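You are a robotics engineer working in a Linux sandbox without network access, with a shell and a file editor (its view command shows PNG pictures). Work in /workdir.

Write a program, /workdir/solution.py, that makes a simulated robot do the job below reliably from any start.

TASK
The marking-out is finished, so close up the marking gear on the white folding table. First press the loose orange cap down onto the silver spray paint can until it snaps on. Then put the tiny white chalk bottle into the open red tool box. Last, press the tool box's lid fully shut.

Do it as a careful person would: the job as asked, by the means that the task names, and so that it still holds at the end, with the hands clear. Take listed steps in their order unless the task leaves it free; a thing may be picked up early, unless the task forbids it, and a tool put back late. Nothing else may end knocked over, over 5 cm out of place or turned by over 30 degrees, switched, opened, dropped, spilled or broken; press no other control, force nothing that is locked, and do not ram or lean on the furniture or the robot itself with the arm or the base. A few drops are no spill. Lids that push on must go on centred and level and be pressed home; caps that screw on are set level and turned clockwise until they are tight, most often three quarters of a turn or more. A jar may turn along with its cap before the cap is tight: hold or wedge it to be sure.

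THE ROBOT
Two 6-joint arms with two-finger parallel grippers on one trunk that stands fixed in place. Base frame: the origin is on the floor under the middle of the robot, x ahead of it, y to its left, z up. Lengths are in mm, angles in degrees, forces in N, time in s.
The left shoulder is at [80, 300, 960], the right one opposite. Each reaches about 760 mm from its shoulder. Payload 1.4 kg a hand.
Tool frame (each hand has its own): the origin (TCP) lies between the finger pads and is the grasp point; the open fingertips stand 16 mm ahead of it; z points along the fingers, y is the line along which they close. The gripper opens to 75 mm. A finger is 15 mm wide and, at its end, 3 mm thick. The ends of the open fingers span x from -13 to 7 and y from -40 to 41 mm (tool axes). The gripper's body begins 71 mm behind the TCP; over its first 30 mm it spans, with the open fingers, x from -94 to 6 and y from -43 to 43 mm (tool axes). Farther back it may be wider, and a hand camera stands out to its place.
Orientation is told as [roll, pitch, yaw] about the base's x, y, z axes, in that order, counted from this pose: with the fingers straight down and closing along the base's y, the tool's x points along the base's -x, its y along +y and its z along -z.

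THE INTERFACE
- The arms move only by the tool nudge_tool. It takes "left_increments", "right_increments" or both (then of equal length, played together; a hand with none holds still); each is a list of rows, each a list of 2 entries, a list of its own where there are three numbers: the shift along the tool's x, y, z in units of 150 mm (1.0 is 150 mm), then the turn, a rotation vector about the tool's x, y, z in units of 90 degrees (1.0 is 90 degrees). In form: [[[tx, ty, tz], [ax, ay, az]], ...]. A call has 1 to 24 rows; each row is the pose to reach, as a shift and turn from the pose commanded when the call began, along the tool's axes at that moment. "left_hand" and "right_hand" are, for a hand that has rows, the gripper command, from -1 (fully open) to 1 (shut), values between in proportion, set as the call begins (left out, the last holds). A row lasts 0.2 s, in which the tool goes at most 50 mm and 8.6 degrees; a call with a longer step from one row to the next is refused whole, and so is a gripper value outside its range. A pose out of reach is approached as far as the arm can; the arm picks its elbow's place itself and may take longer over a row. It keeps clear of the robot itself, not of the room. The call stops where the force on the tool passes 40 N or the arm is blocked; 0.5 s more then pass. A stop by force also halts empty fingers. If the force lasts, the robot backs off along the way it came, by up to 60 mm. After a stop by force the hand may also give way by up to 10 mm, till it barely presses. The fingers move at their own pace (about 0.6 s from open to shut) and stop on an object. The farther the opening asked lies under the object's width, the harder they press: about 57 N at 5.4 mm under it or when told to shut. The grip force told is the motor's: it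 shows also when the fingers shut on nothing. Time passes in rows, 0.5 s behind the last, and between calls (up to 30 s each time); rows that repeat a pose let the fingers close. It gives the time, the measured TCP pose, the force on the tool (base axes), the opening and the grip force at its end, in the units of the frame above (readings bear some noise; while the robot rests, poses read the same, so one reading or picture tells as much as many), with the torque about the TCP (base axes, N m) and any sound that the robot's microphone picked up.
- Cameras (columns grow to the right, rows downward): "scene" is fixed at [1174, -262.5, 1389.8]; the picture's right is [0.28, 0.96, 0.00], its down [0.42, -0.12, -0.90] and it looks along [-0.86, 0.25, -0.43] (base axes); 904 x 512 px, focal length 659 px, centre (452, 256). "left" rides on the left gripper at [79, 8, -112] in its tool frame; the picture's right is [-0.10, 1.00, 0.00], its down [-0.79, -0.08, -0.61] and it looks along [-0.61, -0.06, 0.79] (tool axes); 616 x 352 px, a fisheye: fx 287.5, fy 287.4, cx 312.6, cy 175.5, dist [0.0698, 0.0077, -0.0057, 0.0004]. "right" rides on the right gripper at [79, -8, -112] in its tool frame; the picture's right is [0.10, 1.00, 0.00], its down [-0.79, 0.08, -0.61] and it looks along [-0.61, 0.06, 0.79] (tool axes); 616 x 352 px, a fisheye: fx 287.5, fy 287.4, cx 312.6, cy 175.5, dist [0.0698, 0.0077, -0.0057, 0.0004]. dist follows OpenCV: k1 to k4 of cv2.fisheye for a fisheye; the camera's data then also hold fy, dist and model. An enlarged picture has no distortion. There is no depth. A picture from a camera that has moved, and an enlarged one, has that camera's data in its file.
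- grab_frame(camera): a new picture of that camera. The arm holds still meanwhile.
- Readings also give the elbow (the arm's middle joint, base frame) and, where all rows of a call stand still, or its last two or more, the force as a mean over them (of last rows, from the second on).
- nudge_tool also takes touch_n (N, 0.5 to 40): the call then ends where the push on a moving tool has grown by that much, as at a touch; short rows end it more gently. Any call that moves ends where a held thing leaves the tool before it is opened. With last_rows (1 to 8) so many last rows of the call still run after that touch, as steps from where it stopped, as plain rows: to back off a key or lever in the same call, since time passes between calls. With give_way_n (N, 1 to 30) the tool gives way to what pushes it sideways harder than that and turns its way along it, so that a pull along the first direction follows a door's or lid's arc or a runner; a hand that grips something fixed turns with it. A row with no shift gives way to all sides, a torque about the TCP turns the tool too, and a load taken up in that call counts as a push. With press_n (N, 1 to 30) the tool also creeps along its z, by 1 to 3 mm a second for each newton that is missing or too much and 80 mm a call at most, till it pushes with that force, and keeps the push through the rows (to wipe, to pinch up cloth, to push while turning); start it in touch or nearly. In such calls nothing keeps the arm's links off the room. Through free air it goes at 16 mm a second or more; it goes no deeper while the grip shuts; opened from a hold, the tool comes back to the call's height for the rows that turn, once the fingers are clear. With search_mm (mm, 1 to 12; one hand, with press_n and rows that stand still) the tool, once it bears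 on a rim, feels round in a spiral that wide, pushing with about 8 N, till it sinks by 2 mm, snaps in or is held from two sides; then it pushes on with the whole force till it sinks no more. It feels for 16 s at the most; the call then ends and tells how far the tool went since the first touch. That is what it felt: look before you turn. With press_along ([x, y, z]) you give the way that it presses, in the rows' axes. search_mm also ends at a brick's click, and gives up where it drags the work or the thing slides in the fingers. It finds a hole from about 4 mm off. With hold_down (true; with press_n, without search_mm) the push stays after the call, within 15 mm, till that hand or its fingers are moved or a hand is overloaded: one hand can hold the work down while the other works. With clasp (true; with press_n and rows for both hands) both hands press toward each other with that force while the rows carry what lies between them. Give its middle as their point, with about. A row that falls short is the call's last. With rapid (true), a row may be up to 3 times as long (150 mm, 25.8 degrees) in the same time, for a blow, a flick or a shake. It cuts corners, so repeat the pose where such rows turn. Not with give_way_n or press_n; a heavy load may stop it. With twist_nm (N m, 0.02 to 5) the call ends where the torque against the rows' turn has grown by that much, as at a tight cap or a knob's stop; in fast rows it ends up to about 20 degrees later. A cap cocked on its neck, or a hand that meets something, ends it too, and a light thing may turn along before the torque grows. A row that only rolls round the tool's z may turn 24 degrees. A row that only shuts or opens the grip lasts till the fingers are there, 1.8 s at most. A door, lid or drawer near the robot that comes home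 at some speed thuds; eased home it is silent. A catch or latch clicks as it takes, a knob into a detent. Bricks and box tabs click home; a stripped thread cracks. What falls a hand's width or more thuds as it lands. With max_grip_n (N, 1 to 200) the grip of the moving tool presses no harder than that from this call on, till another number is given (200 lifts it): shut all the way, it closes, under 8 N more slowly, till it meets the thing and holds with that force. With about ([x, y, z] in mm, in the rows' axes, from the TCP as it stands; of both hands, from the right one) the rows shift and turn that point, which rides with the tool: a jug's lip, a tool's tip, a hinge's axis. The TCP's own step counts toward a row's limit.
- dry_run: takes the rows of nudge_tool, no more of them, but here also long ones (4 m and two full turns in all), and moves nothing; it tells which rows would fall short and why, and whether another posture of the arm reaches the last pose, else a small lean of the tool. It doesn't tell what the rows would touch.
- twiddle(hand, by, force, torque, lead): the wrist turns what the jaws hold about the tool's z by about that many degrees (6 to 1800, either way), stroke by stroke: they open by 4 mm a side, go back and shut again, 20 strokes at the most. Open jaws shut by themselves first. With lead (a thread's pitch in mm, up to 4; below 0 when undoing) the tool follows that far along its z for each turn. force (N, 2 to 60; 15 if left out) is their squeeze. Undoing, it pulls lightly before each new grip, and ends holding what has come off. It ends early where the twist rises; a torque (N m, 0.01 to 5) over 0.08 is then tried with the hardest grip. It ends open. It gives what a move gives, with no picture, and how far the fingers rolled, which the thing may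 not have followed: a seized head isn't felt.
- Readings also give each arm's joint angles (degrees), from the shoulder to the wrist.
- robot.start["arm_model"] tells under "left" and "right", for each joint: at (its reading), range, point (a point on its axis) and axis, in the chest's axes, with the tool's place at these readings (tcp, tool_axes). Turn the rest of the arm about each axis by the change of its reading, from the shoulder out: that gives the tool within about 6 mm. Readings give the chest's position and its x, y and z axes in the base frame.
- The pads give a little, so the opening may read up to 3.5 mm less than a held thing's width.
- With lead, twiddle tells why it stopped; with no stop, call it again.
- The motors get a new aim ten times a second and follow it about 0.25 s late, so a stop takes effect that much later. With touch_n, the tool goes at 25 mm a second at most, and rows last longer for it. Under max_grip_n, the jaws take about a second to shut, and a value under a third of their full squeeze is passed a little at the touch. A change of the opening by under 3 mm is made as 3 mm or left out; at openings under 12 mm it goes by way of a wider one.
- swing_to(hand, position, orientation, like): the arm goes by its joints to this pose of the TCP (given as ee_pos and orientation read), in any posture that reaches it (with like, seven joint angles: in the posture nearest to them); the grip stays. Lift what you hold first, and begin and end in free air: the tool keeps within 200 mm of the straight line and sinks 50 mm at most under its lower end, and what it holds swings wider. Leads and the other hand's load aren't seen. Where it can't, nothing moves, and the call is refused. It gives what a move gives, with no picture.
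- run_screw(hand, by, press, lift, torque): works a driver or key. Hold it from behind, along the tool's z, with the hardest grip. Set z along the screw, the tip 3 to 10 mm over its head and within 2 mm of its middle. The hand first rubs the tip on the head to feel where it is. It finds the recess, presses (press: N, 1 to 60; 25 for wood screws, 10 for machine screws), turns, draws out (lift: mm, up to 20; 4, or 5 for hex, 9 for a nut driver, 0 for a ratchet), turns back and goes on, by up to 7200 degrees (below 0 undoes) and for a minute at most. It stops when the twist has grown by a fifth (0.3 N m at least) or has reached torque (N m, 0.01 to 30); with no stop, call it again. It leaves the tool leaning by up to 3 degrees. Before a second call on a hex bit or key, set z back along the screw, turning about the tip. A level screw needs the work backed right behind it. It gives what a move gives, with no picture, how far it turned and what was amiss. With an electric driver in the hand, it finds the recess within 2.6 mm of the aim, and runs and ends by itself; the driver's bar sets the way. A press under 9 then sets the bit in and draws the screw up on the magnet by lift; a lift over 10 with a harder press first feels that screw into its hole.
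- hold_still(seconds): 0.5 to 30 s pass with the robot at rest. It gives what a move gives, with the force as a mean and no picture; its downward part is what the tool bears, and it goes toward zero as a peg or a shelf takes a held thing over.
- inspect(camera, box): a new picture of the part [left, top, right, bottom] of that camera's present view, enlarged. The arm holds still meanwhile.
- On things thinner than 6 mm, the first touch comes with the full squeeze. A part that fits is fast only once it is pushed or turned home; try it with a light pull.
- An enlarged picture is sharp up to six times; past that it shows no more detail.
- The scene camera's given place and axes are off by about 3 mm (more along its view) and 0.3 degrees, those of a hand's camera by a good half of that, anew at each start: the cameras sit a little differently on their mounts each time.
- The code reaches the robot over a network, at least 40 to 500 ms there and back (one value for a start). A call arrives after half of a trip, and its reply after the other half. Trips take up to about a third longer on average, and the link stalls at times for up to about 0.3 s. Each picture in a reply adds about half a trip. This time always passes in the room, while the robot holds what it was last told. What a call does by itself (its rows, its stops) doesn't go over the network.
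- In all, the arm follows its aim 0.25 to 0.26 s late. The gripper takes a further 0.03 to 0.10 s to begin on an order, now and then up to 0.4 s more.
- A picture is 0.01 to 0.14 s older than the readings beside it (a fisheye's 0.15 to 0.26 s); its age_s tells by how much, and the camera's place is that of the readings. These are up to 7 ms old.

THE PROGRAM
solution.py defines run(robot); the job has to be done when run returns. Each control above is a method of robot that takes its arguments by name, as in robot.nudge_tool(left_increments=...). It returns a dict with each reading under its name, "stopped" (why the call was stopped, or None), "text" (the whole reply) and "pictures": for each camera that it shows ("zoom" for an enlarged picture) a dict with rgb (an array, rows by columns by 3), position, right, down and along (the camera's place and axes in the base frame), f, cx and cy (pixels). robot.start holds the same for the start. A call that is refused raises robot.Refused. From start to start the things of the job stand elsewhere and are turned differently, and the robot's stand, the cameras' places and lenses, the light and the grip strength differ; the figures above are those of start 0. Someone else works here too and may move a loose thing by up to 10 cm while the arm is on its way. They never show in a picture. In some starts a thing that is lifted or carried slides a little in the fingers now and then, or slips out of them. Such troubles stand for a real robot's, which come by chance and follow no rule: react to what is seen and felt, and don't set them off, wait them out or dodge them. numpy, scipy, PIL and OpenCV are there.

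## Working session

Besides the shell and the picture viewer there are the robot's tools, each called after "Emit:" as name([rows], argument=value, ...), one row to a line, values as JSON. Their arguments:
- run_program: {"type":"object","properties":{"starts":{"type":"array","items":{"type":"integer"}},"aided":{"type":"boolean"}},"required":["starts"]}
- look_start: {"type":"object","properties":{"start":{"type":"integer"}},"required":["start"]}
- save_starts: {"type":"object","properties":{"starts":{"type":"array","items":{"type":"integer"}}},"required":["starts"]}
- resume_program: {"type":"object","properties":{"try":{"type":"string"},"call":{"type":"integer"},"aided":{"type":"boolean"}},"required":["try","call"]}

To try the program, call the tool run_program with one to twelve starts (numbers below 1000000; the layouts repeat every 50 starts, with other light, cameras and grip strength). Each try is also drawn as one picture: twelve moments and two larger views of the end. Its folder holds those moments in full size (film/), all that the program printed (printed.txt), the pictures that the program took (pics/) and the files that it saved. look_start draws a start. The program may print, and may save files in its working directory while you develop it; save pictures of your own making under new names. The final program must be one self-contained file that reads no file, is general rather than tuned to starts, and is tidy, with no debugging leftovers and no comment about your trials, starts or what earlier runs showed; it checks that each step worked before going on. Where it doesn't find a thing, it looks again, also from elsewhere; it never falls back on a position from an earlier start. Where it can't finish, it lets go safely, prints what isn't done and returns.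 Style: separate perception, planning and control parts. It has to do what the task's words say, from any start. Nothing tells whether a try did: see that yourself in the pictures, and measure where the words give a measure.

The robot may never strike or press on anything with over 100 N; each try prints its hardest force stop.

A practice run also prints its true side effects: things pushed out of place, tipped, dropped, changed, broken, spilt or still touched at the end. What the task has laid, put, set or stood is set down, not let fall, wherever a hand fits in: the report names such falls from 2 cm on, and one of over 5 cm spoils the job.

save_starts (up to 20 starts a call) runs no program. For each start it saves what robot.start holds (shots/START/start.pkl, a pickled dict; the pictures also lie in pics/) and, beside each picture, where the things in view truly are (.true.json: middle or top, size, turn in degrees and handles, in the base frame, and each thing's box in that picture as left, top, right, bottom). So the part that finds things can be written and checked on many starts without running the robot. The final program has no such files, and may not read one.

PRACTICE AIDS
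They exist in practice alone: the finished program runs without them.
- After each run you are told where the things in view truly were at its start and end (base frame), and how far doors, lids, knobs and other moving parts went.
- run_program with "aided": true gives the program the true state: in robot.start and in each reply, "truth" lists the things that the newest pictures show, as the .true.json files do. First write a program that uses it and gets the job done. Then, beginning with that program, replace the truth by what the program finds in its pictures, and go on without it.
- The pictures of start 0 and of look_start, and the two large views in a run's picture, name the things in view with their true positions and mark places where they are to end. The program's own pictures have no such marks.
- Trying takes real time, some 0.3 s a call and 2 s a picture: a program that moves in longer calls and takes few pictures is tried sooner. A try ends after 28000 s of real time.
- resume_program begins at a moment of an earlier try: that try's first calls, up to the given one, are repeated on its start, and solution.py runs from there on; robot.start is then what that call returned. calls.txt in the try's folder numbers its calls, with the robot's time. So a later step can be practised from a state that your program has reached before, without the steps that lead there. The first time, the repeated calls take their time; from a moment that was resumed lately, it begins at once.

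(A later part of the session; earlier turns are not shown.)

View /workdir/view/a.png

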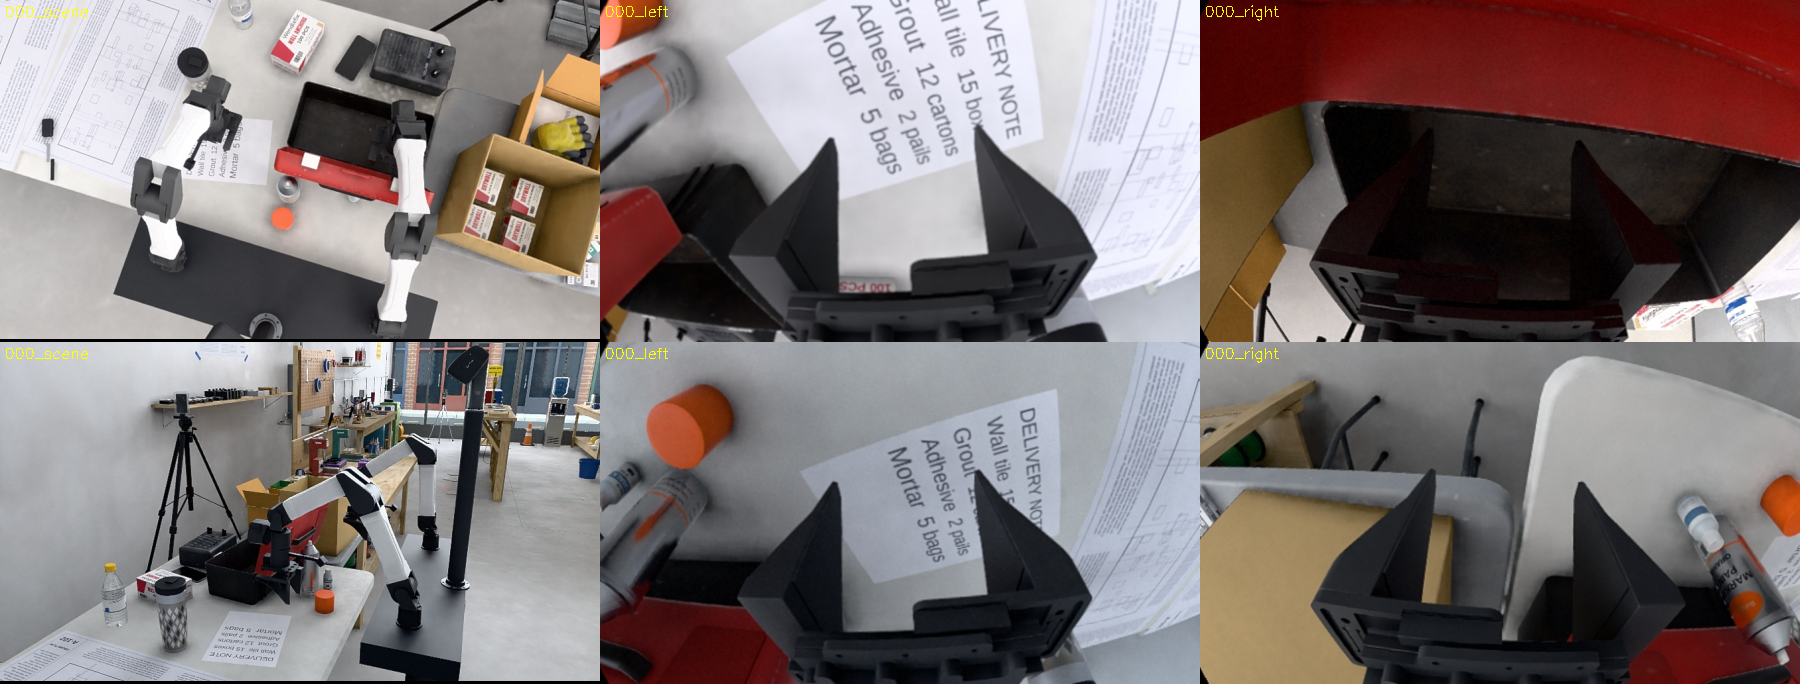

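```bash
cd /workdir; ls; wc src/*; cat mk.sh; cat src/10_geometry.py src/20_shapes.py
```

```text
__pycache__
dbg.sh
dev
devlib.py
lib.py
mk.sh
mont.py
ovbox.py
pics
runs
sheet.py
shots
solution.py
src
start0
tab.py
tab2.py
view
  152   659  5810 src/10_geometry.py
  206  1098  8863 src/20_shapes.py
  403  2421 20702 src/30_perception.py
  511  3486 28094 src/40_planning.py
  145   677  6520 src/50_control.py
  365  1533 15392 src/60_job.py
 1782  9874 85381 total
#!/bin/sh
cd /workdir && cat src/[1-6]*.py dev/dbg.py > solution.py && python -m pyflakes solution.py 2>/dev/null; python -m py_compile solution.py
"""Cap the spray can, put the chalk bottle into the tool box and press its lid shut.

Parts: geometry, shapes, perception, planning, control, and the job that ties them together.
Lengths are in mm; poses are 4 x 4 matrices in the base frame unless a name says otherwise.
"""
import collections
import contextlib
import copy
import functools
import itertools

import cv2
import numpy as np
from scipy import ndimage
from scipy.spatial import ConvexHull
from scipy.spatial.transform import Rotation

# =============================================================================================
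# Geometry
# =============================================================================================

UP = np.array([0.0, 0.0, 1.0])
FINGERS_DOWN = np.diag([-1.0, 1.0, -1.0])


def unit(vectors):
    return vectors / (np.linalg.norm(vectors, axis=-1, keepdims=True) + 1e-12)


def rotation(degrees):
    """The matrix of a rotation vector given in degrees."""
    return Rotation.from_rotvec(np.radians(degrees)).as_matrix()


def rotation_vector(matrix):
    return np.degrees(Rotation.from_matrix(matrix).as_rotvec())


def frame(position=(0, 0, 0), axes=None):
    pose = np.eye(4)
    pose[:3, 3] = position
    if axes is not None:
        pose[:3, :3] = axes
    return pose


def inverse(pose):
    return np.linalg.inv(pose)


def carry(pose, points):
    return np.asarray(points, float) @ pose[:3, :3].T + pose[:3, 3]


def shifted(pose, shift):
    return frame(shift) @ pose


def turned_about(point, degrees):
    """The motion that turns about a point by a rotation vector."""
    return frame(point, rotation(degrees)) @ frame(-np.asarray(point, float))


def apart(one, other):
    """Distance and angle between two poses."""
    return (np.linalg.norm(one[:3, 3] - other[:3, 3]),
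            np.linalg.norm(rotation_vector(one[:3, :3].T @ other[:3, :3])))


def between(one, other, share):
    turn = rotation_vector(one[:3, :3].T @ other[:3, :3])
    return frame(one[:3, 3] + share * (other[:3, 3] - one[:3, 3]), one[:3, :3] @ rotation(share * turn))


def aimed(position, heading, lean, roll=0.0):
    """A tool pose whose fingers lean from straight down toward a heading."""
    axes = rotation([0, 0, heading]) @ rotation([0, -lean, 0]) @ FINGERS_DOWN @ rotation([0, 0, roll])
    return frame(position, axes)


def bearing(vector):
    return np.degrees(np.arctan2(vector[1], vector[0]))


def circle(radius, height, count=40):
    angles = np.arange(count) * 2 * np.pi / count
    return np.c_[radius * np.cos(angles), radius * np.sin(angles), np.full(count, float(height))]


class Solid:
    """A convex body, given by points whose hull it is."""

    def __init__(self, points):
        points = np.asarray(points, float)
        hull = ConvexHull(points)
        self.corners = points[hull.vertices]
        self.planes = np.unique(hull.equations.round(4), axis=0)
        ends, faces = [], []
        for face, (corners, neighbours) in enumerate(zip(hull.simplices, hull.neighbors)):
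            for k, other in enumerate(neighbours):
                if other > face and hull.equations[face, :3] @ hull.equations[other, :3] < 1 - 1e-7:
                    ends.append(points[np.delete(corners, k)])
                    faces.append(hull.equations[[face, other]])
        self.ends, self.faces = np.array(ends), np.array(faces)

    @classmethod
    def block(cls, *spans):
        return cls(list(itertools.product(*spans)))

    @classmethod
    def lathed(cls, *rings, count=40):
        return cls(np.vstack([circle(radius, height, count) for radius, height in rings]))

    def hides(self, eye, points, slack=0.0):
        """Which points lie behind the body, grown by slack, as seen from the eye."""
        height = self.planes[:, :3] @ eye + self.planes[:, 3] - slack
        slope = (points - eye) @ self.planes[:, :3].T
        share = -height / np.where(np.abs(slope) < 1e-9, 1e-9, slope)
        enters = np.where(slope < 0, share, 0.0).max(axis=1)
        leaves = np.where(slope >= 0, share, 1.0).min(axis=1)
        return enters < np.minimum(leaves, 1.0)

    def outline(self, eye, spacing):
        """Points of the silhouette, each with the outward normal that is square to the line of sight."""
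        facing = self.faces[..., :3] @ eye + self.faces[..., 3] > 0
        rim = facing[:, 0] != facing[:, 1]
        ends, outward = self.ends[rim], self.faces[rim, :, :3].sum(axis=1)
        lengths = np.linalg.norm(ends[:, 1] - ends[:, 0], axis=1)
        counts = np.diff(np.round(np.r_[0, np.cumsum(lengths)] / spacing)).astype(int)
        edge = np.repeat(np.arange(len(ends)), counts)
        share = (np.arange(len(edge)) - np.repeat(np.cumsum(counts) - counts, counts) + 0.5) / counts[edge]
        along = ends[edge, 1] - ends[edge, 0]
        points = ends[edge, 0] + share[:, None] * along
        normals = unit(np.cross(along, points - eye))
        return points, normals * np.sign((normals * outward[edge]).sum(axis=1, keepdims=True))


class Hoop:
    """A circle drawn on a lathed body: a rim or the border of a band, seen where its surface faces the eye."""

    def __init__(self, radius, height, facing=(1.0, 0.0), across=(0.0, 1.0)):
        self.radius, self.height, self.facing, self.across = radius, height, facing, across

    def outline(self, eye, spacing):
        points = circle(self.radius, self.height, max(12, int(2 * np.pi * self.radius / spacing)))
        radial = unit(points * [1, 1, 0])
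        normals = unit(np.cross(np.cross(UP, radial), points - eye))
        normals *= np.sign((normals * (self.across[0] * radial + self.across[1] * UP)).sum(axis=1, keepdims=True))
        seen = (unit(self.facing[0] * radial + self.facing[1] * UP) * unit(eye - points)).sum(axis=1) > 0.15
        return points[seen], normals[seen]


# =============================================================================================
# Shapes of the things and of the robot
# =============================================================================================

TABLE_Z = 740.0
CAP_RADIUS, CAP_HEIGHT = 33.0, 56.0
CAN_RADIUS, CAN_SHOULDER, CAN_HEIGHT = 33.0, 166.5, 205.0
BOTTLE_RADIUS, BOTTLE_HEIGHT = 17.0, 75.0
BOX_HALF_DEPTH, BOX_HALF_WIDTH, BOX_HEIGHT, BOX_FLOOR = 104.0, 200.0, 123.0, 5.0
HINGE = np.array([106.0, 0.0, 124.0])
LID_LENGTH, LID_DEPTH, LID_OPEN = 210.0, 57.0, 105.0
HANDLE = np.array([-106.0, 0.0, 71.0])
FULL_OPENING = 75.0

# A tint weighs red, green and blue so that the sum falls outward across an edge; ANY takes every edge.
ANY = np.zeros(3)
ORANGE = np.array([0.75, -0.15, -0.6])
RED = np.array([0.8, -0.5, -0.3])
BLUE = np.array([-0.9, -0.1, 0.5])
DARK = np.array([-0.33, -0.34, -0.33])


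def looks_orange(red, green, blue):
    return (red > 1.5 * green) & (red > 2.3 * blue + 10) & (green - blue > 0.08 * red)


def looks_red(red, green, blue):
    return (red > 1.7 * np.maximum(green, blue) + 8) & (green - blue < 0.1 * red)


def looks_dark_or_red(red, green, blue):
    return (red + green + blue < 220) | looks_red(red, green, blue)


def lattice(*spans):
    return np.array(list(itertools.product(*(np.linspace(*span) for span in spans))))


def rounded_plate(low, high, half_width, radius, height):
    """Points round a rectangle with rounded corners."""
    return np.vstack([circle(radius, height, 16) + [x, y, 0] for x in (low + radius, high - radius)
                      for y in (radius - half_width, half_width - radius)])


def tray(low, high, half_width, base, rim, wall=5.0):
    """The bottom and four walls of an open box."""
    along, across, upward = (low, high), (-half_width, half_width), (base, rim)
    return [Solid.block(along, across, (base, base + wall * np.sign(rim - base))),
            Solid.block((low, low + wall), across, upward), Solid.block((high - wall, high), across, upward),
            Solid.block(along, (-half_width, wall - half_width), upward),
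            Solid.block(along, (half_width - wall, half_width), upward)]


class Thing:
    """A lathed thing. Its state is its foot's place and its tilt (a rotation vector about x and y).

    Marks are the edges that a camera sees of it, as (link, Solid or Hoop, tint), and patches its colours,
    as (link, inner points, colour test). Hulls are what the arm must avoid.
    """

    name, marks, patches, hulls = "", [], [], []
    radius = height = 0.0
    least_clearness = 0.2

    def __init__(self, x, y):
        self.state = np.array([x, y, TABLE_Z, 0.0, 0.0])

    def links(self, state=None):
        state = self.state if state is None else state
        return [frame(state[:3], rotation([state[3], state[4], 0]))]

    @property
    def expected(self):
        return self.state.copy()

    @property
    def pose(self):
        return self.links()[0]

    @property
    def foot(self):
        return self.pose[:3, 3]

    @property
    def axis(self):
        return self.pose[:3, 2]

    @property
    def middle(self):
        return self.foot + self.axis * self.height / 2

    @property
    def on_its_side(self):
        return abs(self.axis[2]) < 0.7

    @property
    def freedom(self):
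        """How far a fit may move each part of the state of a thing that rests on the table."""
        return np.array([15.0, 15.0, 0, 10 * self.on_its_side, 10 * self.on_its_side])

    def put(self, pose):
        swing = np.cross(UP, pose[:3, 2])
        tilt = unit(swing + [1e-9, 0, 0]) * np.degrees(np.arctan2(np.linalg.norm(swing), pose[2, 2]))
        self.state = np.r_[pose[:3, 3], tilt[:2]]
        return self

    @classmethod
    def lying(cls):
        """The thing on its side, in each of several directions."""
        return [cls(0, 0).put(frame([0, 0, TABLE_Z + cls.radius], rotation([0, 0, heading]) @ rotation([0, 90, 0])))
                for heading in range(0, 360, 20)]

    def screens(self):
        links = self.links()
        return [(links[link], shape) for link, shape, _ in self.marks if isinstance(shape, Solid)]

    def obstacles(self):
        links = self.links()
        return [(links[link], solid) for link, solid in self.hulls]


class Cap(Thing):
    name, radius, height = "cap", CAP_RADIUS, CAP_HEIGHT
    marks = [(0, Solid.lathed((radius, 0), (radius, height - 1), (radius - 1, height), count=60), ORANGE)]
    patches = [(0, np.vstack([circle(radius - 8, 8, 6), circle(radius - 8, height - 8, 6)]), looks_orange)]
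    hulls = [(0, Solid.lathed((radius + 0.5, 0), (radius + 0.5, height), count=16))]


class Can(Thing):
    name, radius, height = "can", CAN_RADIUS, CAN_HEIGHT
    marks = [(0, Solid.lathed((radius, 0), (radius, CAN_SHOULDER), count=60), ANY),
             (0, Solid.lathed((27.5, CAN_SHOULDER), (11.5, 190.5)), ANY),
             (0, Solid.lathed((6, 190.5), (6, height), count=20), ANY),
             (0, Hoop(radius, CAN_SHOULDER), ANY),
             (0, Hoop(27.5, CAN_SHOULDER, facing=(0.8, 0.6), across=(1, 0)), ANY),
             (0, Hoop(11.5, 190.5, facing=(0.8, 0.6), across=(1, 0)), ANY),
             (0, Hoop(radius, 53.0), ORANGE),
             (0, Hoop(radius, 50.0, across=(0, -1)), ORANGE)]
    hulls = [(0, Solid.lathed((radius + 0.5, 0), (radius + 0.5, CAN_SHOULDER), (7, height), count=16))]


class Bottle(Thing):
    name, radius, height = "bottle", BOTTLE_RADIUS, BOTTLE_HEIGHT
    marks = [(0, Solid.lathed((15, 0), (radius, 2.5), (radius, 49), (15.5, 54), (11, 58.5), count=30), ANY),
             (0, Solid.lathed((11, 59), (11, 74), (10, height), count=24), ANY),
             (0, Hoop(radius, 39.5), BLUE),
             (0, Hoop(radius, 27.0, across=(0, -1)), BLUE)]
    hulls = [(0, Solid.lathed((radius, 0), (radius, 52), (11, height), count=12))]


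class ToolBox(Thing):
    """Its state is x, y, the heading from its front toward its hinge, and the lid's angle."""

    name, height = "tool box", BOX_HEIGHT + LID_LENGTH
    freedom = np.array([20.0, 20.0, 8.0, 0])
    marks = [(0, Solid(np.vstack([rounded_plate(inset - BOX_HALF_DEPTH, BOX_HALF_DEPTH - inset,
                                                BOX_HALF_WIDTH - inset, 12, z)
                                  for inset, z in ((4, 0), (1, 5), (1, BOX_HEIGHT))])), DARK),
             (1, Solid(np.vstack([rounded_plate(inset - LID_LENGTH, -2 - inset, BOX_HALF_WIDTH - inset, 12, z)
                                  for inset, z in ((0, 0), (1, LID_DEPTH - 10), (4, LID_DEPTH - 3),
                                                   (11, LID_DEPTH))])), RED)]
    patches = [(0, lattice((-85, 85, 2), (-180, 180, 5), (20, 100, 2)), looks_dark_or_red),
               (1, lattice((-190, -25, 4), (-180, 180, 7), (10, 45, 2)), looks_red)]
    hulls = ([(0, solid) for solid in tray(-BOX_HALF_DEPTH, BOX_HALF_DEPTH, BOX_HALF_WIDTH, 0, BOX_HEIGHT)]
             + [(0, Solid.block((-BOX_HALF_DEPTH - 7, -BOX_HALF_DEPTH), (-160, 160), (0, BOX_HEIGHT)))]
             + [(1, solid) for solid in tray(-LID_LENGTH, -2, BOX_HALF_WIDTH, LID_DEPTH, 0)]
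             + [(1, Solid.block((-LID_LENGTH - 10, -LID_LENGTH), (-135, 135), (-8, 35))),
                (1, Solid([(HANDLE[0] + x, side * y, z) for x in (-11, 11) for side in (-1, 1)
                           for y, z in ((85, LID_DEPTH), (65, HANDLE[2] + 6))]))])

    def __init__(self, x, y, heading, angle=LID_OPEN):
        self.state = np.array([x, y, heading, angle], float)

    @property
    def angle(self):
        return self.state[3]

    @angle.setter
    def angle(self, angle):
        self.state[3] = angle

    def contains(self, thing):
        x, y, z = carry(inverse(self.pose), thing.middle)
        return abs(x) < BOX_HALF_DEPTH and abs(y) < BOX_HALF_WIDTH and z < BOX_HEIGHT

    def links(self, state=None):
        x, y, heading, angle = self.state if state is None else state
        body = frame([x, y, TABLE_Z], rotation([0, 0, heading]))
        return [body, body @ frame(HINGE, rotation([0, angle, 0]))]


def finger_corners(opening):
    """Both fingers as convex pieces in the tool frame: the blade and the shelf that carries it."""
    blade = np.array([(6, 0, 16), (-8, 0, 16), (6, 3, 16), (-8, 3, 16),
                      (7, 0, -55), (7, 24, -55), (-62, 0, -48), (-62, 22, -55)], float)
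    shelf = np.array([(x, y, z) for x, z in ((7, -55), (7, -72), (-94, -57), (-94, -72), (-55, -45))
                      for y in (0, 24)], float)
    return [(piece + [0, opening / 2, 0]) * [1, side, 1] for side in (-1, 1) for piece in (blade, shelf)]


def gripper_solids(opening):
    return [Solid(piece) for piece in finger_corners(opening)] + [
        Solid.block((-94, 7), (-43, 43), (-100, -60)), Solid.block((-75, -13), (-31, 31), (-275, -100)),
        Solid.block((-143, -75), (-32, 32), (-203, -134))]
```

```bash
cd /workdir; cat src/30_perception.py
```

```text
# =============================================================================================
# Perception
# =============================================================================================

COLOUR_WEIGHT = 0.25
SCENE_DOUBT = (3.0, 0.3)  # mm and degrees by which the fixed camera is off
BOX_ZONE = np.array([380.0, -300]), np.array([800.0, 260])
HELD_DOUBT = (5.0, 5.0, 5.0, 5.0, 5.0)
WIDE = (25, 20, 15, 11, 8, 6, 4, 3, 2, 1.5)
NARROW = (8, 6, 4, 3, 2, 2, 1.5, 1.5)


class View:
    """A picture with its camera. The state corrects the camera's assumed pose: a shift, then a turn.

    doubt tells how far off that pose may be, and motion is what is already known of its error. A hand's
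    camera turns about the pivot and has the hand's solids as screens; balls stand for the arms.
    """

    expected = np.zeros(6)

    def __init__(self, picture, doubt, motion=np.eye(4), pivot=None, screens=(), balls=np.zeros((0, 4))):
        self.image = cv2.GaussianBlur(picture["rgb"].astype(np.float32), (0, 0), 0.7)
        self.size = np.array(self.image.shape[1::-1])
        self.focal = np.array([picture["f"], picture.get("fy", picture["f"])])
        self.centre = np.array([picture["cx"], picture["cy"]]) - 0.5
        self.fisheye = picture["dist"] if picture.get("model") == "fisheye" else None
        axes = Rotation.from_matrix(np.array([picture[k] for k in ("right", "down", "along")]).T).as_matrix()
        self.assumed = motion @ frame(picture["position"], axes)
        self.pivot = self.assumed[:3, 3] if pivot is None else pivot
        self.doubt, self.own_screens, self.balls = np.repeat(doubt, 3), screens, balls
        self.state = np.zeros(6)
        self.fields = {}

    def correction(self, state=None):
        state = self.state if state is None else state
        return frame(state[:3]) @ turned_about(self.pivot, state[3:])

    @property
    def pose(self):
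        return self.correction() @ self.assumed

    @property
    def eye(self):
        return self.pose[:3, 3]

    def pixels(self, points):
        local = carry(inverse(self.pose), points)
        if self.fisheye is None:
            return local[..., :2] / np.maximum(local[..., 2:], 1e-3) * self.focal + self.centre
        angle = np.minimum(np.arctan2(np.linalg.norm(local[..., :2], axis=-1), local[..., 2]), 1.5)
        bent = angle * np.polyval([*self.fisheye[::-1], 1], angle ** 2)
        return unit(local[..., :2]) * bent[..., None] * self.focal + self.centre

    def rays(self, pixels):
        flat = (np.asarray(pixels, float) - self.centre) / self.focal
        if self.fisheye is None:
            return unit(np.c_[flat, np.ones(len(flat))]) @ self.pose[:3, :3].T
        angle = bent = np.linalg.norm(flat, axis=1)
        for _ in range(8):
            angle = bent / np.polyval([*self.fisheye[::-1], 1], angle ** 2)
        return np.c_[unit(flat) * np.sin(angle)[:, None], np.cos(angle)] @ self.pose[:3, :3].T

    def holds(self, pixels, border=3):
        inside = ((pixels >= border) & (pixels < self.size - 1 - border)).all(axis=-1)
        if self.fisheye is not None:
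            inside &= np.linalg.norm((pixels - self.centre) / self.focal, axis=-1) < 1.1
        return inside

    def hidden(self, points, screens=(), slack=3.0):
        """Which points are behind the robot's own parts or behind the given placed solids."""
        eye = self.eye
        sight, centres = points - eye, self.balls[:, :3] - eye
        along = np.clip(unit(sight) @ centres.T, 0, None)
        covered = ((centres ** 2).sum(axis=1) - along ** 2 < (self.balls[:, 3] + slack) ** 2) & (
            along < np.linalg.norm(sight, axis=1, keepdims=True))
        return covered.any(axis=1) | behind(eye, points, self.hand_screens() + list(screens), slack)

    def hand_screens(self):
        return [(self.correction() @ pose, solid) for pose, solid in self.own_screens]

    def clear(self):
        """The mask of pixels that show the room and not the robot's own hand."""
        coarse = np.stack(np.meshgrid(*(np.arange(1.5, side, 4) for side in self.size)), axis=-1)
        pixels = coarse.reshape(-1, 2)
        clear = self.holds(pixels) & ~behind(self.eye, self.eye + 500 * self.rays(pixels), self.hand_screens(), 3)
        return cv2.resize(clear.reshape(coarse.shape[:2]).astype(np.float32), tuple(self.size.tolist()))

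    def field(self, tint, blur):
        """Where a tint falls off, as vectors; for ANY, how edges run, as vectors of twice their angle."""
        key = (*tint, blur)
        if key not in self.fields:
            right, down = (cv2.Sobel(self.image, cv2.CV_32F, *order) / 4 for order in ((1, 0), (0, 1)))
            if np.any(tint):
                field = -np.dstack([right @ tint, down @ tint])
                field /= np.linalg.norm(field, axis=2, keepdims=True) + 10
            else:
                field = np.dstack([(right ** 2 - down ** 2).mean(axis=2), 2 * (right * down).mean(axis=2)])
                field /= (right ** 2 + down ** 2).mean(axis=2, keepdims=True) + 25
            self.fields[key] = cv2.GaussianBlur((field * self.clear[..., None]).astype(np.float32), (0, 0), blur)
        return self.fields[key]

    def shade(self, test):
        """The mask of pixels that pass a colour test."""
        if test not in self.fields:
            self.fields[test] = test(*self.image.transpose(2, 0, 1)) * self.clear
        return self.fields[test]


def behind(eye, points, screens, slack):
    hidden = np.zeros(len(points), bool)
    for pose, solid in screens:
        back = inverse(pose)
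        hidden |= solid.hides(carry(back, eye), carry(back, points), slack)
    return hidden


def sample(image, pixels, border=cv2.BORDER_REPLICATE):
    return cv2.remap(image, np.ascontiguousarray(pixels, np.float32), None, cv2.INTER_LINEAR, borderMode=border)


class Contour:
    """The edges of a thing that a view should show: points, outward normals and tints."""

    def __init__(self, view, thing, others=(), spacing=3.0, clip=True):
        links, eye = thing.links(), view.eye
        step = max(spacing * np.linalg.norm(thing.foot + 60 * UP - eye) / view.focal[0], 0.8)
        pieces = []
        for link, shape, tint in thing.marks:
            points, normals = shape.outline(carry(inverse(links[link]), eye), step)
            pieces.append(np.c_[carry(links[link], points), normals @ links[link][:3, :3].T,
                                np.tile(np.r_[tint, link], (len(points), 1))])
        rows = np.vstack(pieces)
        rows = rows[~behind(eye, rows[:, :3], thing.screens(), -0.4)]
        self.whole = len(rows)
        if clip:
            rows = rows[view.holds(view.pixels(rows[:, :3]))]
            screens = [screen for other in others if other is not thing for screen in other.obstacles()]
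            rows = rows[~view.hidden(rows[:, :3], screens)]
        self.points, self.normals, self.tints, self.link = rows[:, :3], rows[:, 3:6], rows[:, 6:9], rows[:, 9]
        self.pixels = view.pixels(self.points)
        sight = unit(self.points - eye)
        along = unit(view.pixels(self.points + 0.1 * np.cross(self.normals, sight)) - self.pixels)
        outward = view.pixels(self.points + 0.1 * self.normals) - self.pixels
        across = along[:, ::-1] * [1, -1]
        gain = (across * outward).sum(axis=1) / 0.1
        self.across, self.gain = across * np.sign(gain)[:, None], np.abs(gain)

    def __len__(self):
        return len(self.points)

    def match(self, view, reach):
        """For each point the offset in pixels to the likeliest edge within reach, and that edge's strength."""
        steps = np.arange(-np.ceil(reach) - 2, np.ceil(reach) + 2.1, 0.5)
        line = self.pixels[:, None] + steps[:, None] * self.across[:, None]
        side = (self.across[:, ::-1] * [1.2, -1.2])[:, None]
        colours = sum(sample(view.image, line + k * side) for k in (-1, 0, 1)) / 3
        fall = colours[:, :-2] - colours[:, 2:]
        tinted = self.tints.any(axis=1)[:, None]
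        strength = np.where(tinted, np.einsum("nsc,nc->ns", fall, self.tints), np.sqrt((fall ** 2).mean(axis=2)))
        before, here, after = strength[:, :-2], strength[:, 1:-1], strength[:, 2:]
        peak = (here >= before) & (here > after) & (here > 1.5)
        offsets = steps[2:-2] + 0.25 * (after - before) / np.maximum(2 * here - before - after, 1e-6) * peak
        merit = peak * here / (np.abs(here) + 12) * np.exp(-0.5 * (offsets / (0.7 * reach)) ** 2)
        best = np.arange(len(self)), merit.argmax(axis=1)
        return offsets[best], np.where(peak[best], here[best], 0.0)

    def likeness(self, view, pixels, blur):
        """How well the picture's edges agree with this contour at each of many sets of pixels."""
        total = np.zeros(len(pixels))
        for tint in np.unique(self.tints, axis=0):
            mine = (self.tints == tint).all(axis=1)
            right, down = self.across[mine].T
            wanted = np.c_[right, down] if tint.any() else np.c_[right ** 2 - down ** 2, 2 * right * down]
            seen = sample(view.field(tint, blur), pixels[:, mine], cv2.BORDER_CONSTANT)
            total += seen.reshape(len(pixels), -1) @ wanted.ravel()
        return total / max(len(self), 1)


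def point_rates(body, links_of, contour, free):
    """How fast each contour point moves across its edge, in pixels per unit of each free part of the state."""
    rates = np.zeros((len(contour), len(free)))
    backs = [inverse(link) for link in links_of(body.state)]
    for column, index in enumerate(free):
        for number, link in enumerate(links_of(body.state + 0.01 * (np.arange(len(body.state)) == index))):
            mine = (contour.link == number) | (len(backs) == 1)
            moved = carry(link @ backs[number], contour.points[mine]) - contour.points[mine]
            rates[mine, column] = (moved * contour.normals[mine]).sum(axis=1) * contour.gain[mine] / 0.01
    return rates


def adjust(views, things, doubts, others=(), reaches=NARROW):
    """Move views and things until the things' contours lie on the pictures' edges.

    doubts maps each view or thing that may move to the standard deviations of its present state.
    """
    free = {body: np.flatnonzero(doubt) for body, doubt in doubts.items()}
    ends = np.cumsum([len(indices) for indices in free.values()])
    columns = {body: slice(end - len(free[body]), end) for body, end in zip(free, ends)}
    prior = np.concatenate([np.asarray(doubts[body], float)[free[body]] for body in free]) ** -2
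    first = np.concatenate([body.expected[free[body]] for body in free])
    normal = np.diag(prior)
    for reach in reaches:
        rates, offsets, trust = [], [], []
        for view, thing in itertools.product(views, things):
            contour = Contour(view, thing, [*things, *others])
            if len(contour) < 6:
                continue
            offset, strength = contour.match(view, reach)
            rate = np.zeros((len(contour), ends[-1]))
            if thing in free:
                rate[:, columns[thing]] = point_rates(thing, thing.links, contour, free[thing])
            if view in free:
                rate[:, columns[view]] = -point_rates(view, lambda s: [view.correction(s)], contour, free[view])
            rates.append(rate)
            offsets.append(offset)
            trust.append(strength / (strength + 6) / max(1.0, len(contour) / 150))
        if not rates:
            break
        rates, offsets, trust = np.vstack(rates), np.concatenate(offsets), np.concatenate(trust)
        drift = np.concatenate([body.state[free[body]] for body in free]) - first
        step, scale = np.zeros(ends[-1]), reach
        for _ in range(4):
            weight = trust / (1 + ((offsets - rates @ step) / scale) ** 2) ** 2 / (0.7 + 0.3 * reach) ** 2
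            normal = rates.T @ (weight[:, None] * rates) + np.diag(prior)
            step = np.linalg.solve(normal, rates.T @ (weight * offsets) - prior * drift)
            scale = max(0.7 * scale, 0.8)
        for body in free:
            body.state[free[body]] += step[columns[body]]
    return np.sqrt(np.diag(np.linalg.inv(normal)))


def colouring(view, thing, shifts=np.zeros((1, 3))):
    """The share of a thing's patches that have their colour, for each shift of the thing."""
    links = thing.links()
    seen = [sample(view.shade(test), view.pixels(carry(links[link], points) + shifts[:, None]), cv2.BORDER_CONSTANT)
            for link, points, test in thing.patches]
    return np.hstack(seen).mean(axis=1) if seen else np.zeros(len(shifts))


def evidence(view, thing, others=()):
    """How strongly a view shows the thing where it is thought to be, and how much of it should be in sight.

    The first is about 0 where nothing like the thing is, and grows in proportion to the second.
    """
    contour = Contour(view, thing, others)
    if len(contour) < 6:
        return 0.0, 0.0
    in_sight = len(contour) / contour.whole
    edges = contour.likeness(view, contour.pixels[None], 0.8)[0] * in_sight
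    return float(edges + COLOUR_WEIGHT * min(colouring(view, thing)[0], in_sight)), in_sight


def square_grid(low, high, step):
    counts = np.ceil((np.asarray(high) - low) / step).astype(int)
    spans = [a + (np.arange(n) + 0.5) * (b - a) / n for a, b, n in zip(low, high, counts)]
    return np.array(list(itertools.product(*spans))), (np.asarray(high) - low) / counts


def sweep(view, thing, low, high, blur):
    """Slide a thing over a part of the table. Returns rows of (merit, state), the best of each cell."""
    thing, rows = copy.deepcopy(thing), []
    distance = max(view.eye[2] - TABLE_Z, np.linalg.norm(np.clip(view.eye[:2], low, high) - view.eye[:2]))
    centres, cell = square_grid(low, high, 0.22 * distance)
    for thing.state[:2] in centres:
        pixel = np.linalg.norm(thing.foot - view.eye) / view.focal[0]
        contour = Contour(view, thing, spacing=max(3.0, thing.height / pixel / 25), clip=False)
        if len(contour) < 6 or not view.holds(contour.pixels).any():
            continue
        shifts = np.pad(square_grid(-cell / 2, cell / 2, 1.5 * blur * pixel)[0], ((0, 0), (0, 1)))
        merit = contour.likeness(view, view.pixels(contour.points + shifts[:, None]), blur)
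        merit += COLOUR_WEIGHT * colouring(view, thing, shifts)
        rows.append(np.r_[merit.max(), thing.state[:2] + shifts[merit.argmax(), :2], thing.state[2:]])
    return rows


def find(guesses, sources, views, zone, known=(), blur=1.5, tries=5):
    """Search a zone of the table in the source views for a thing in any of the guessed attitudes.

    Returns the candidate that all views bear out best, and leaves them aligned with it and the known things.
    """
    candidates = []
    for view in sources:
        rows = [row for guess in guesses for row in sweep(view, guess, *zone, blur)]
        candidates += [row[1:] for row in sorted(rows, key=lambda row: -row[0])[:tries]]
    before = [view.state for view in views]
    most, best, after = -np.inf, None, before
    for candidate in candidates:
        thing = copy.copy(guesses[0])
        thing.state = candidate
        for view, state in zip(views, before):
            view.state = state.copy()
        doubts = {thing: thing.freedom, **{view: view.doubt for view in views}}
        adjust(views, [thing, *known], doubts, reaches=NARROW if known else WIDE)
        merit = sum(sum(evidence(view, one, [thing, *known])[0] for one in [thing, *known])
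                    - 0.006 * np.sum((view.state / view.doubt) ** 2) for view in views)
        if merit > most:
            most, best, after = merit, thing, [view.state for view in views]
    for view, state in zip(views, after):
        view.state = state
    return best


class Scene:
    """What is known of the things, kept up to date from views. Lost ones are not where they were last seen."""

    def __init__(self):
        self.box, self.cap, self.can, self.bottle = self.things = ToolBox(0, 0, 0), Cap(0, 0), Can(0, 0), Bottle(0, 0)
        self.lost = set(self.things)
        self.held = self.held_from = None

    def standing(self):
        return [thing for thing in self.things if thing not in self.lost and thing is not self.held]

    def carried(self):
        return [] if self.held is None else [self.held]

    def zone(self):
        """The part of the table where the small things may be."""
        x, y = self.box.state[:2]
        return np.array([165.0, y - BOX_HALF_WIDTH - 60]), np.array([x + BOX_HALF_DEPTH, y + BOX_HALF_WIDTH + 220])

    def clearness(self, thing, views):
        """The best evidence for a thing per share of it in sight; None where too little of it is in sight."""
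        shown = [evidence(view, thing, self.standing() + self.carried()) for view in views]
        return max((found / in_sight for found, in_sight in shown if in_sight > 0.35), default=None)

    def search_box(self, views):
        """Find the box; the first view is the fixed camera's."""
        guesses = [ToolBox(0, 0, heading, self.box.angle) for heading in range(0, 360, 12)]
        found = find(guesses, views[:1], views, BOX_ZONE, blur=3.0, tries=14)
        DBG("box", self.box, found, views, self)
        if found is not None and (self.clearness(found, views) or 0) > found.least_clearness:
            self.box.state = found.state
            self.lost.discard(self.box)

    def search(self, thing, views, fallen):
        """Find a small thing; one that may have fallen is also sought on its side."""
        guesses = [type(thing)(0, 0)] + (thing.lying() if fallen else [])
        found = find(guesses, views, views, self.zone(), self.standing())
        DBG("found", thing, found, views, self)
        if found is not None and (self.clearness(found, views) or 0) > found.least_clearness:
            thing.state = found.state
            self.lost.discard(thing)
            self.align(views, 5.0)

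    def doubts(self, views, play):
        """Freedom for the views, and of about play mm for the standing things."""
        return {**{thing: thing.freedom * play / 15 for thing in self.standing()}, **{view: view.doubt for view in views}}

    def align(self, views, play):
        adjust(views, self.standing(), self.doubts(views, play), self.carried())

    def update(self, views, play):
        """Align new views, and take as lost each thing that they do not show in its place."""
        adjust(views, self.standing(), self.doubts(views, 0), self.carried(), WIDE)
        self.align(views, play)
        for thing in self.standing():
            clearness = self.clearness(thing, views)
            DBG("check", thing, thing, views, self)
            if clearness is not None and clearness < 0.6 * thing.least_clearness:
                self.lost.add(thing)

    def measure_lid(self, views):
        """Find the lid's angle anew."""
        def shown(angle):
            self.box.angle = angle
            return sum(evidence(view, self.box)[0] for view in views)

        self.box.angle = max(np.linspace(0, LID_OPEN, 36), key=shown)
        adjust(views, self.standing(), {**self.doubts(views, 0), self.box: [6, 6, 2, 6]}, reaches=WIDE[2:])
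        DBG("lid", self.box.state)

    def measure_held(self, own, views):
        """Fit the held thing, which may have slid in the fingers, in its hand's view, and then in all views.

        Returns whether its hand's view shows it clearly.
        """
        fits = [copy.deepcopy(self.held) for _ in range(3)]
        for thing, reaches in zip(fits, (NARROW, WIDE[2:], (36, 28) + WIDE)):
            adjust([own], [thing], {thing: HELD_DOUBT}, reaches=reaches)
        best = max(fits, key=lambda thing: evidence(own, thing)[0])
        DBG("held", self.held, best, [own], self)
        found, in_sight = evidence(own, best)
        if found < best.least_clearness * max(in_sight, 0.3):
            return False
        self.held.state = best.state
        adjust(views, [*self.standing(), self.held], {self.held: HELD_DOUBT, **self.doubts(views, 3.0)}, reaches=WIDE[2:])
        DBG("joint", self.held, self.held, views, self)
        return True


def working_window(view, scene):
    """The part of a picture, as left, top, right and bottom, that shows the box and the table before it."""
    low, high = scene.zone()
    corners = lattice((low[0], high[0], 2), (low[1], high[1] - 100, 2), (TABLE_Z, TABLE_Z + CAN_HEIGHT, 2))
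    links = scene.box.links()
    corners = np.vstack([corners, *(carry(links[link], solid.corners) for link, solid in scene.box.hulls)])
    pixels = view.pixels(corners)
    return np.clip([pixels.min(axis=0) - 12, pixels.max(axis=0) + 12], 0, view.size).astype(int).ravel().tolist()
```

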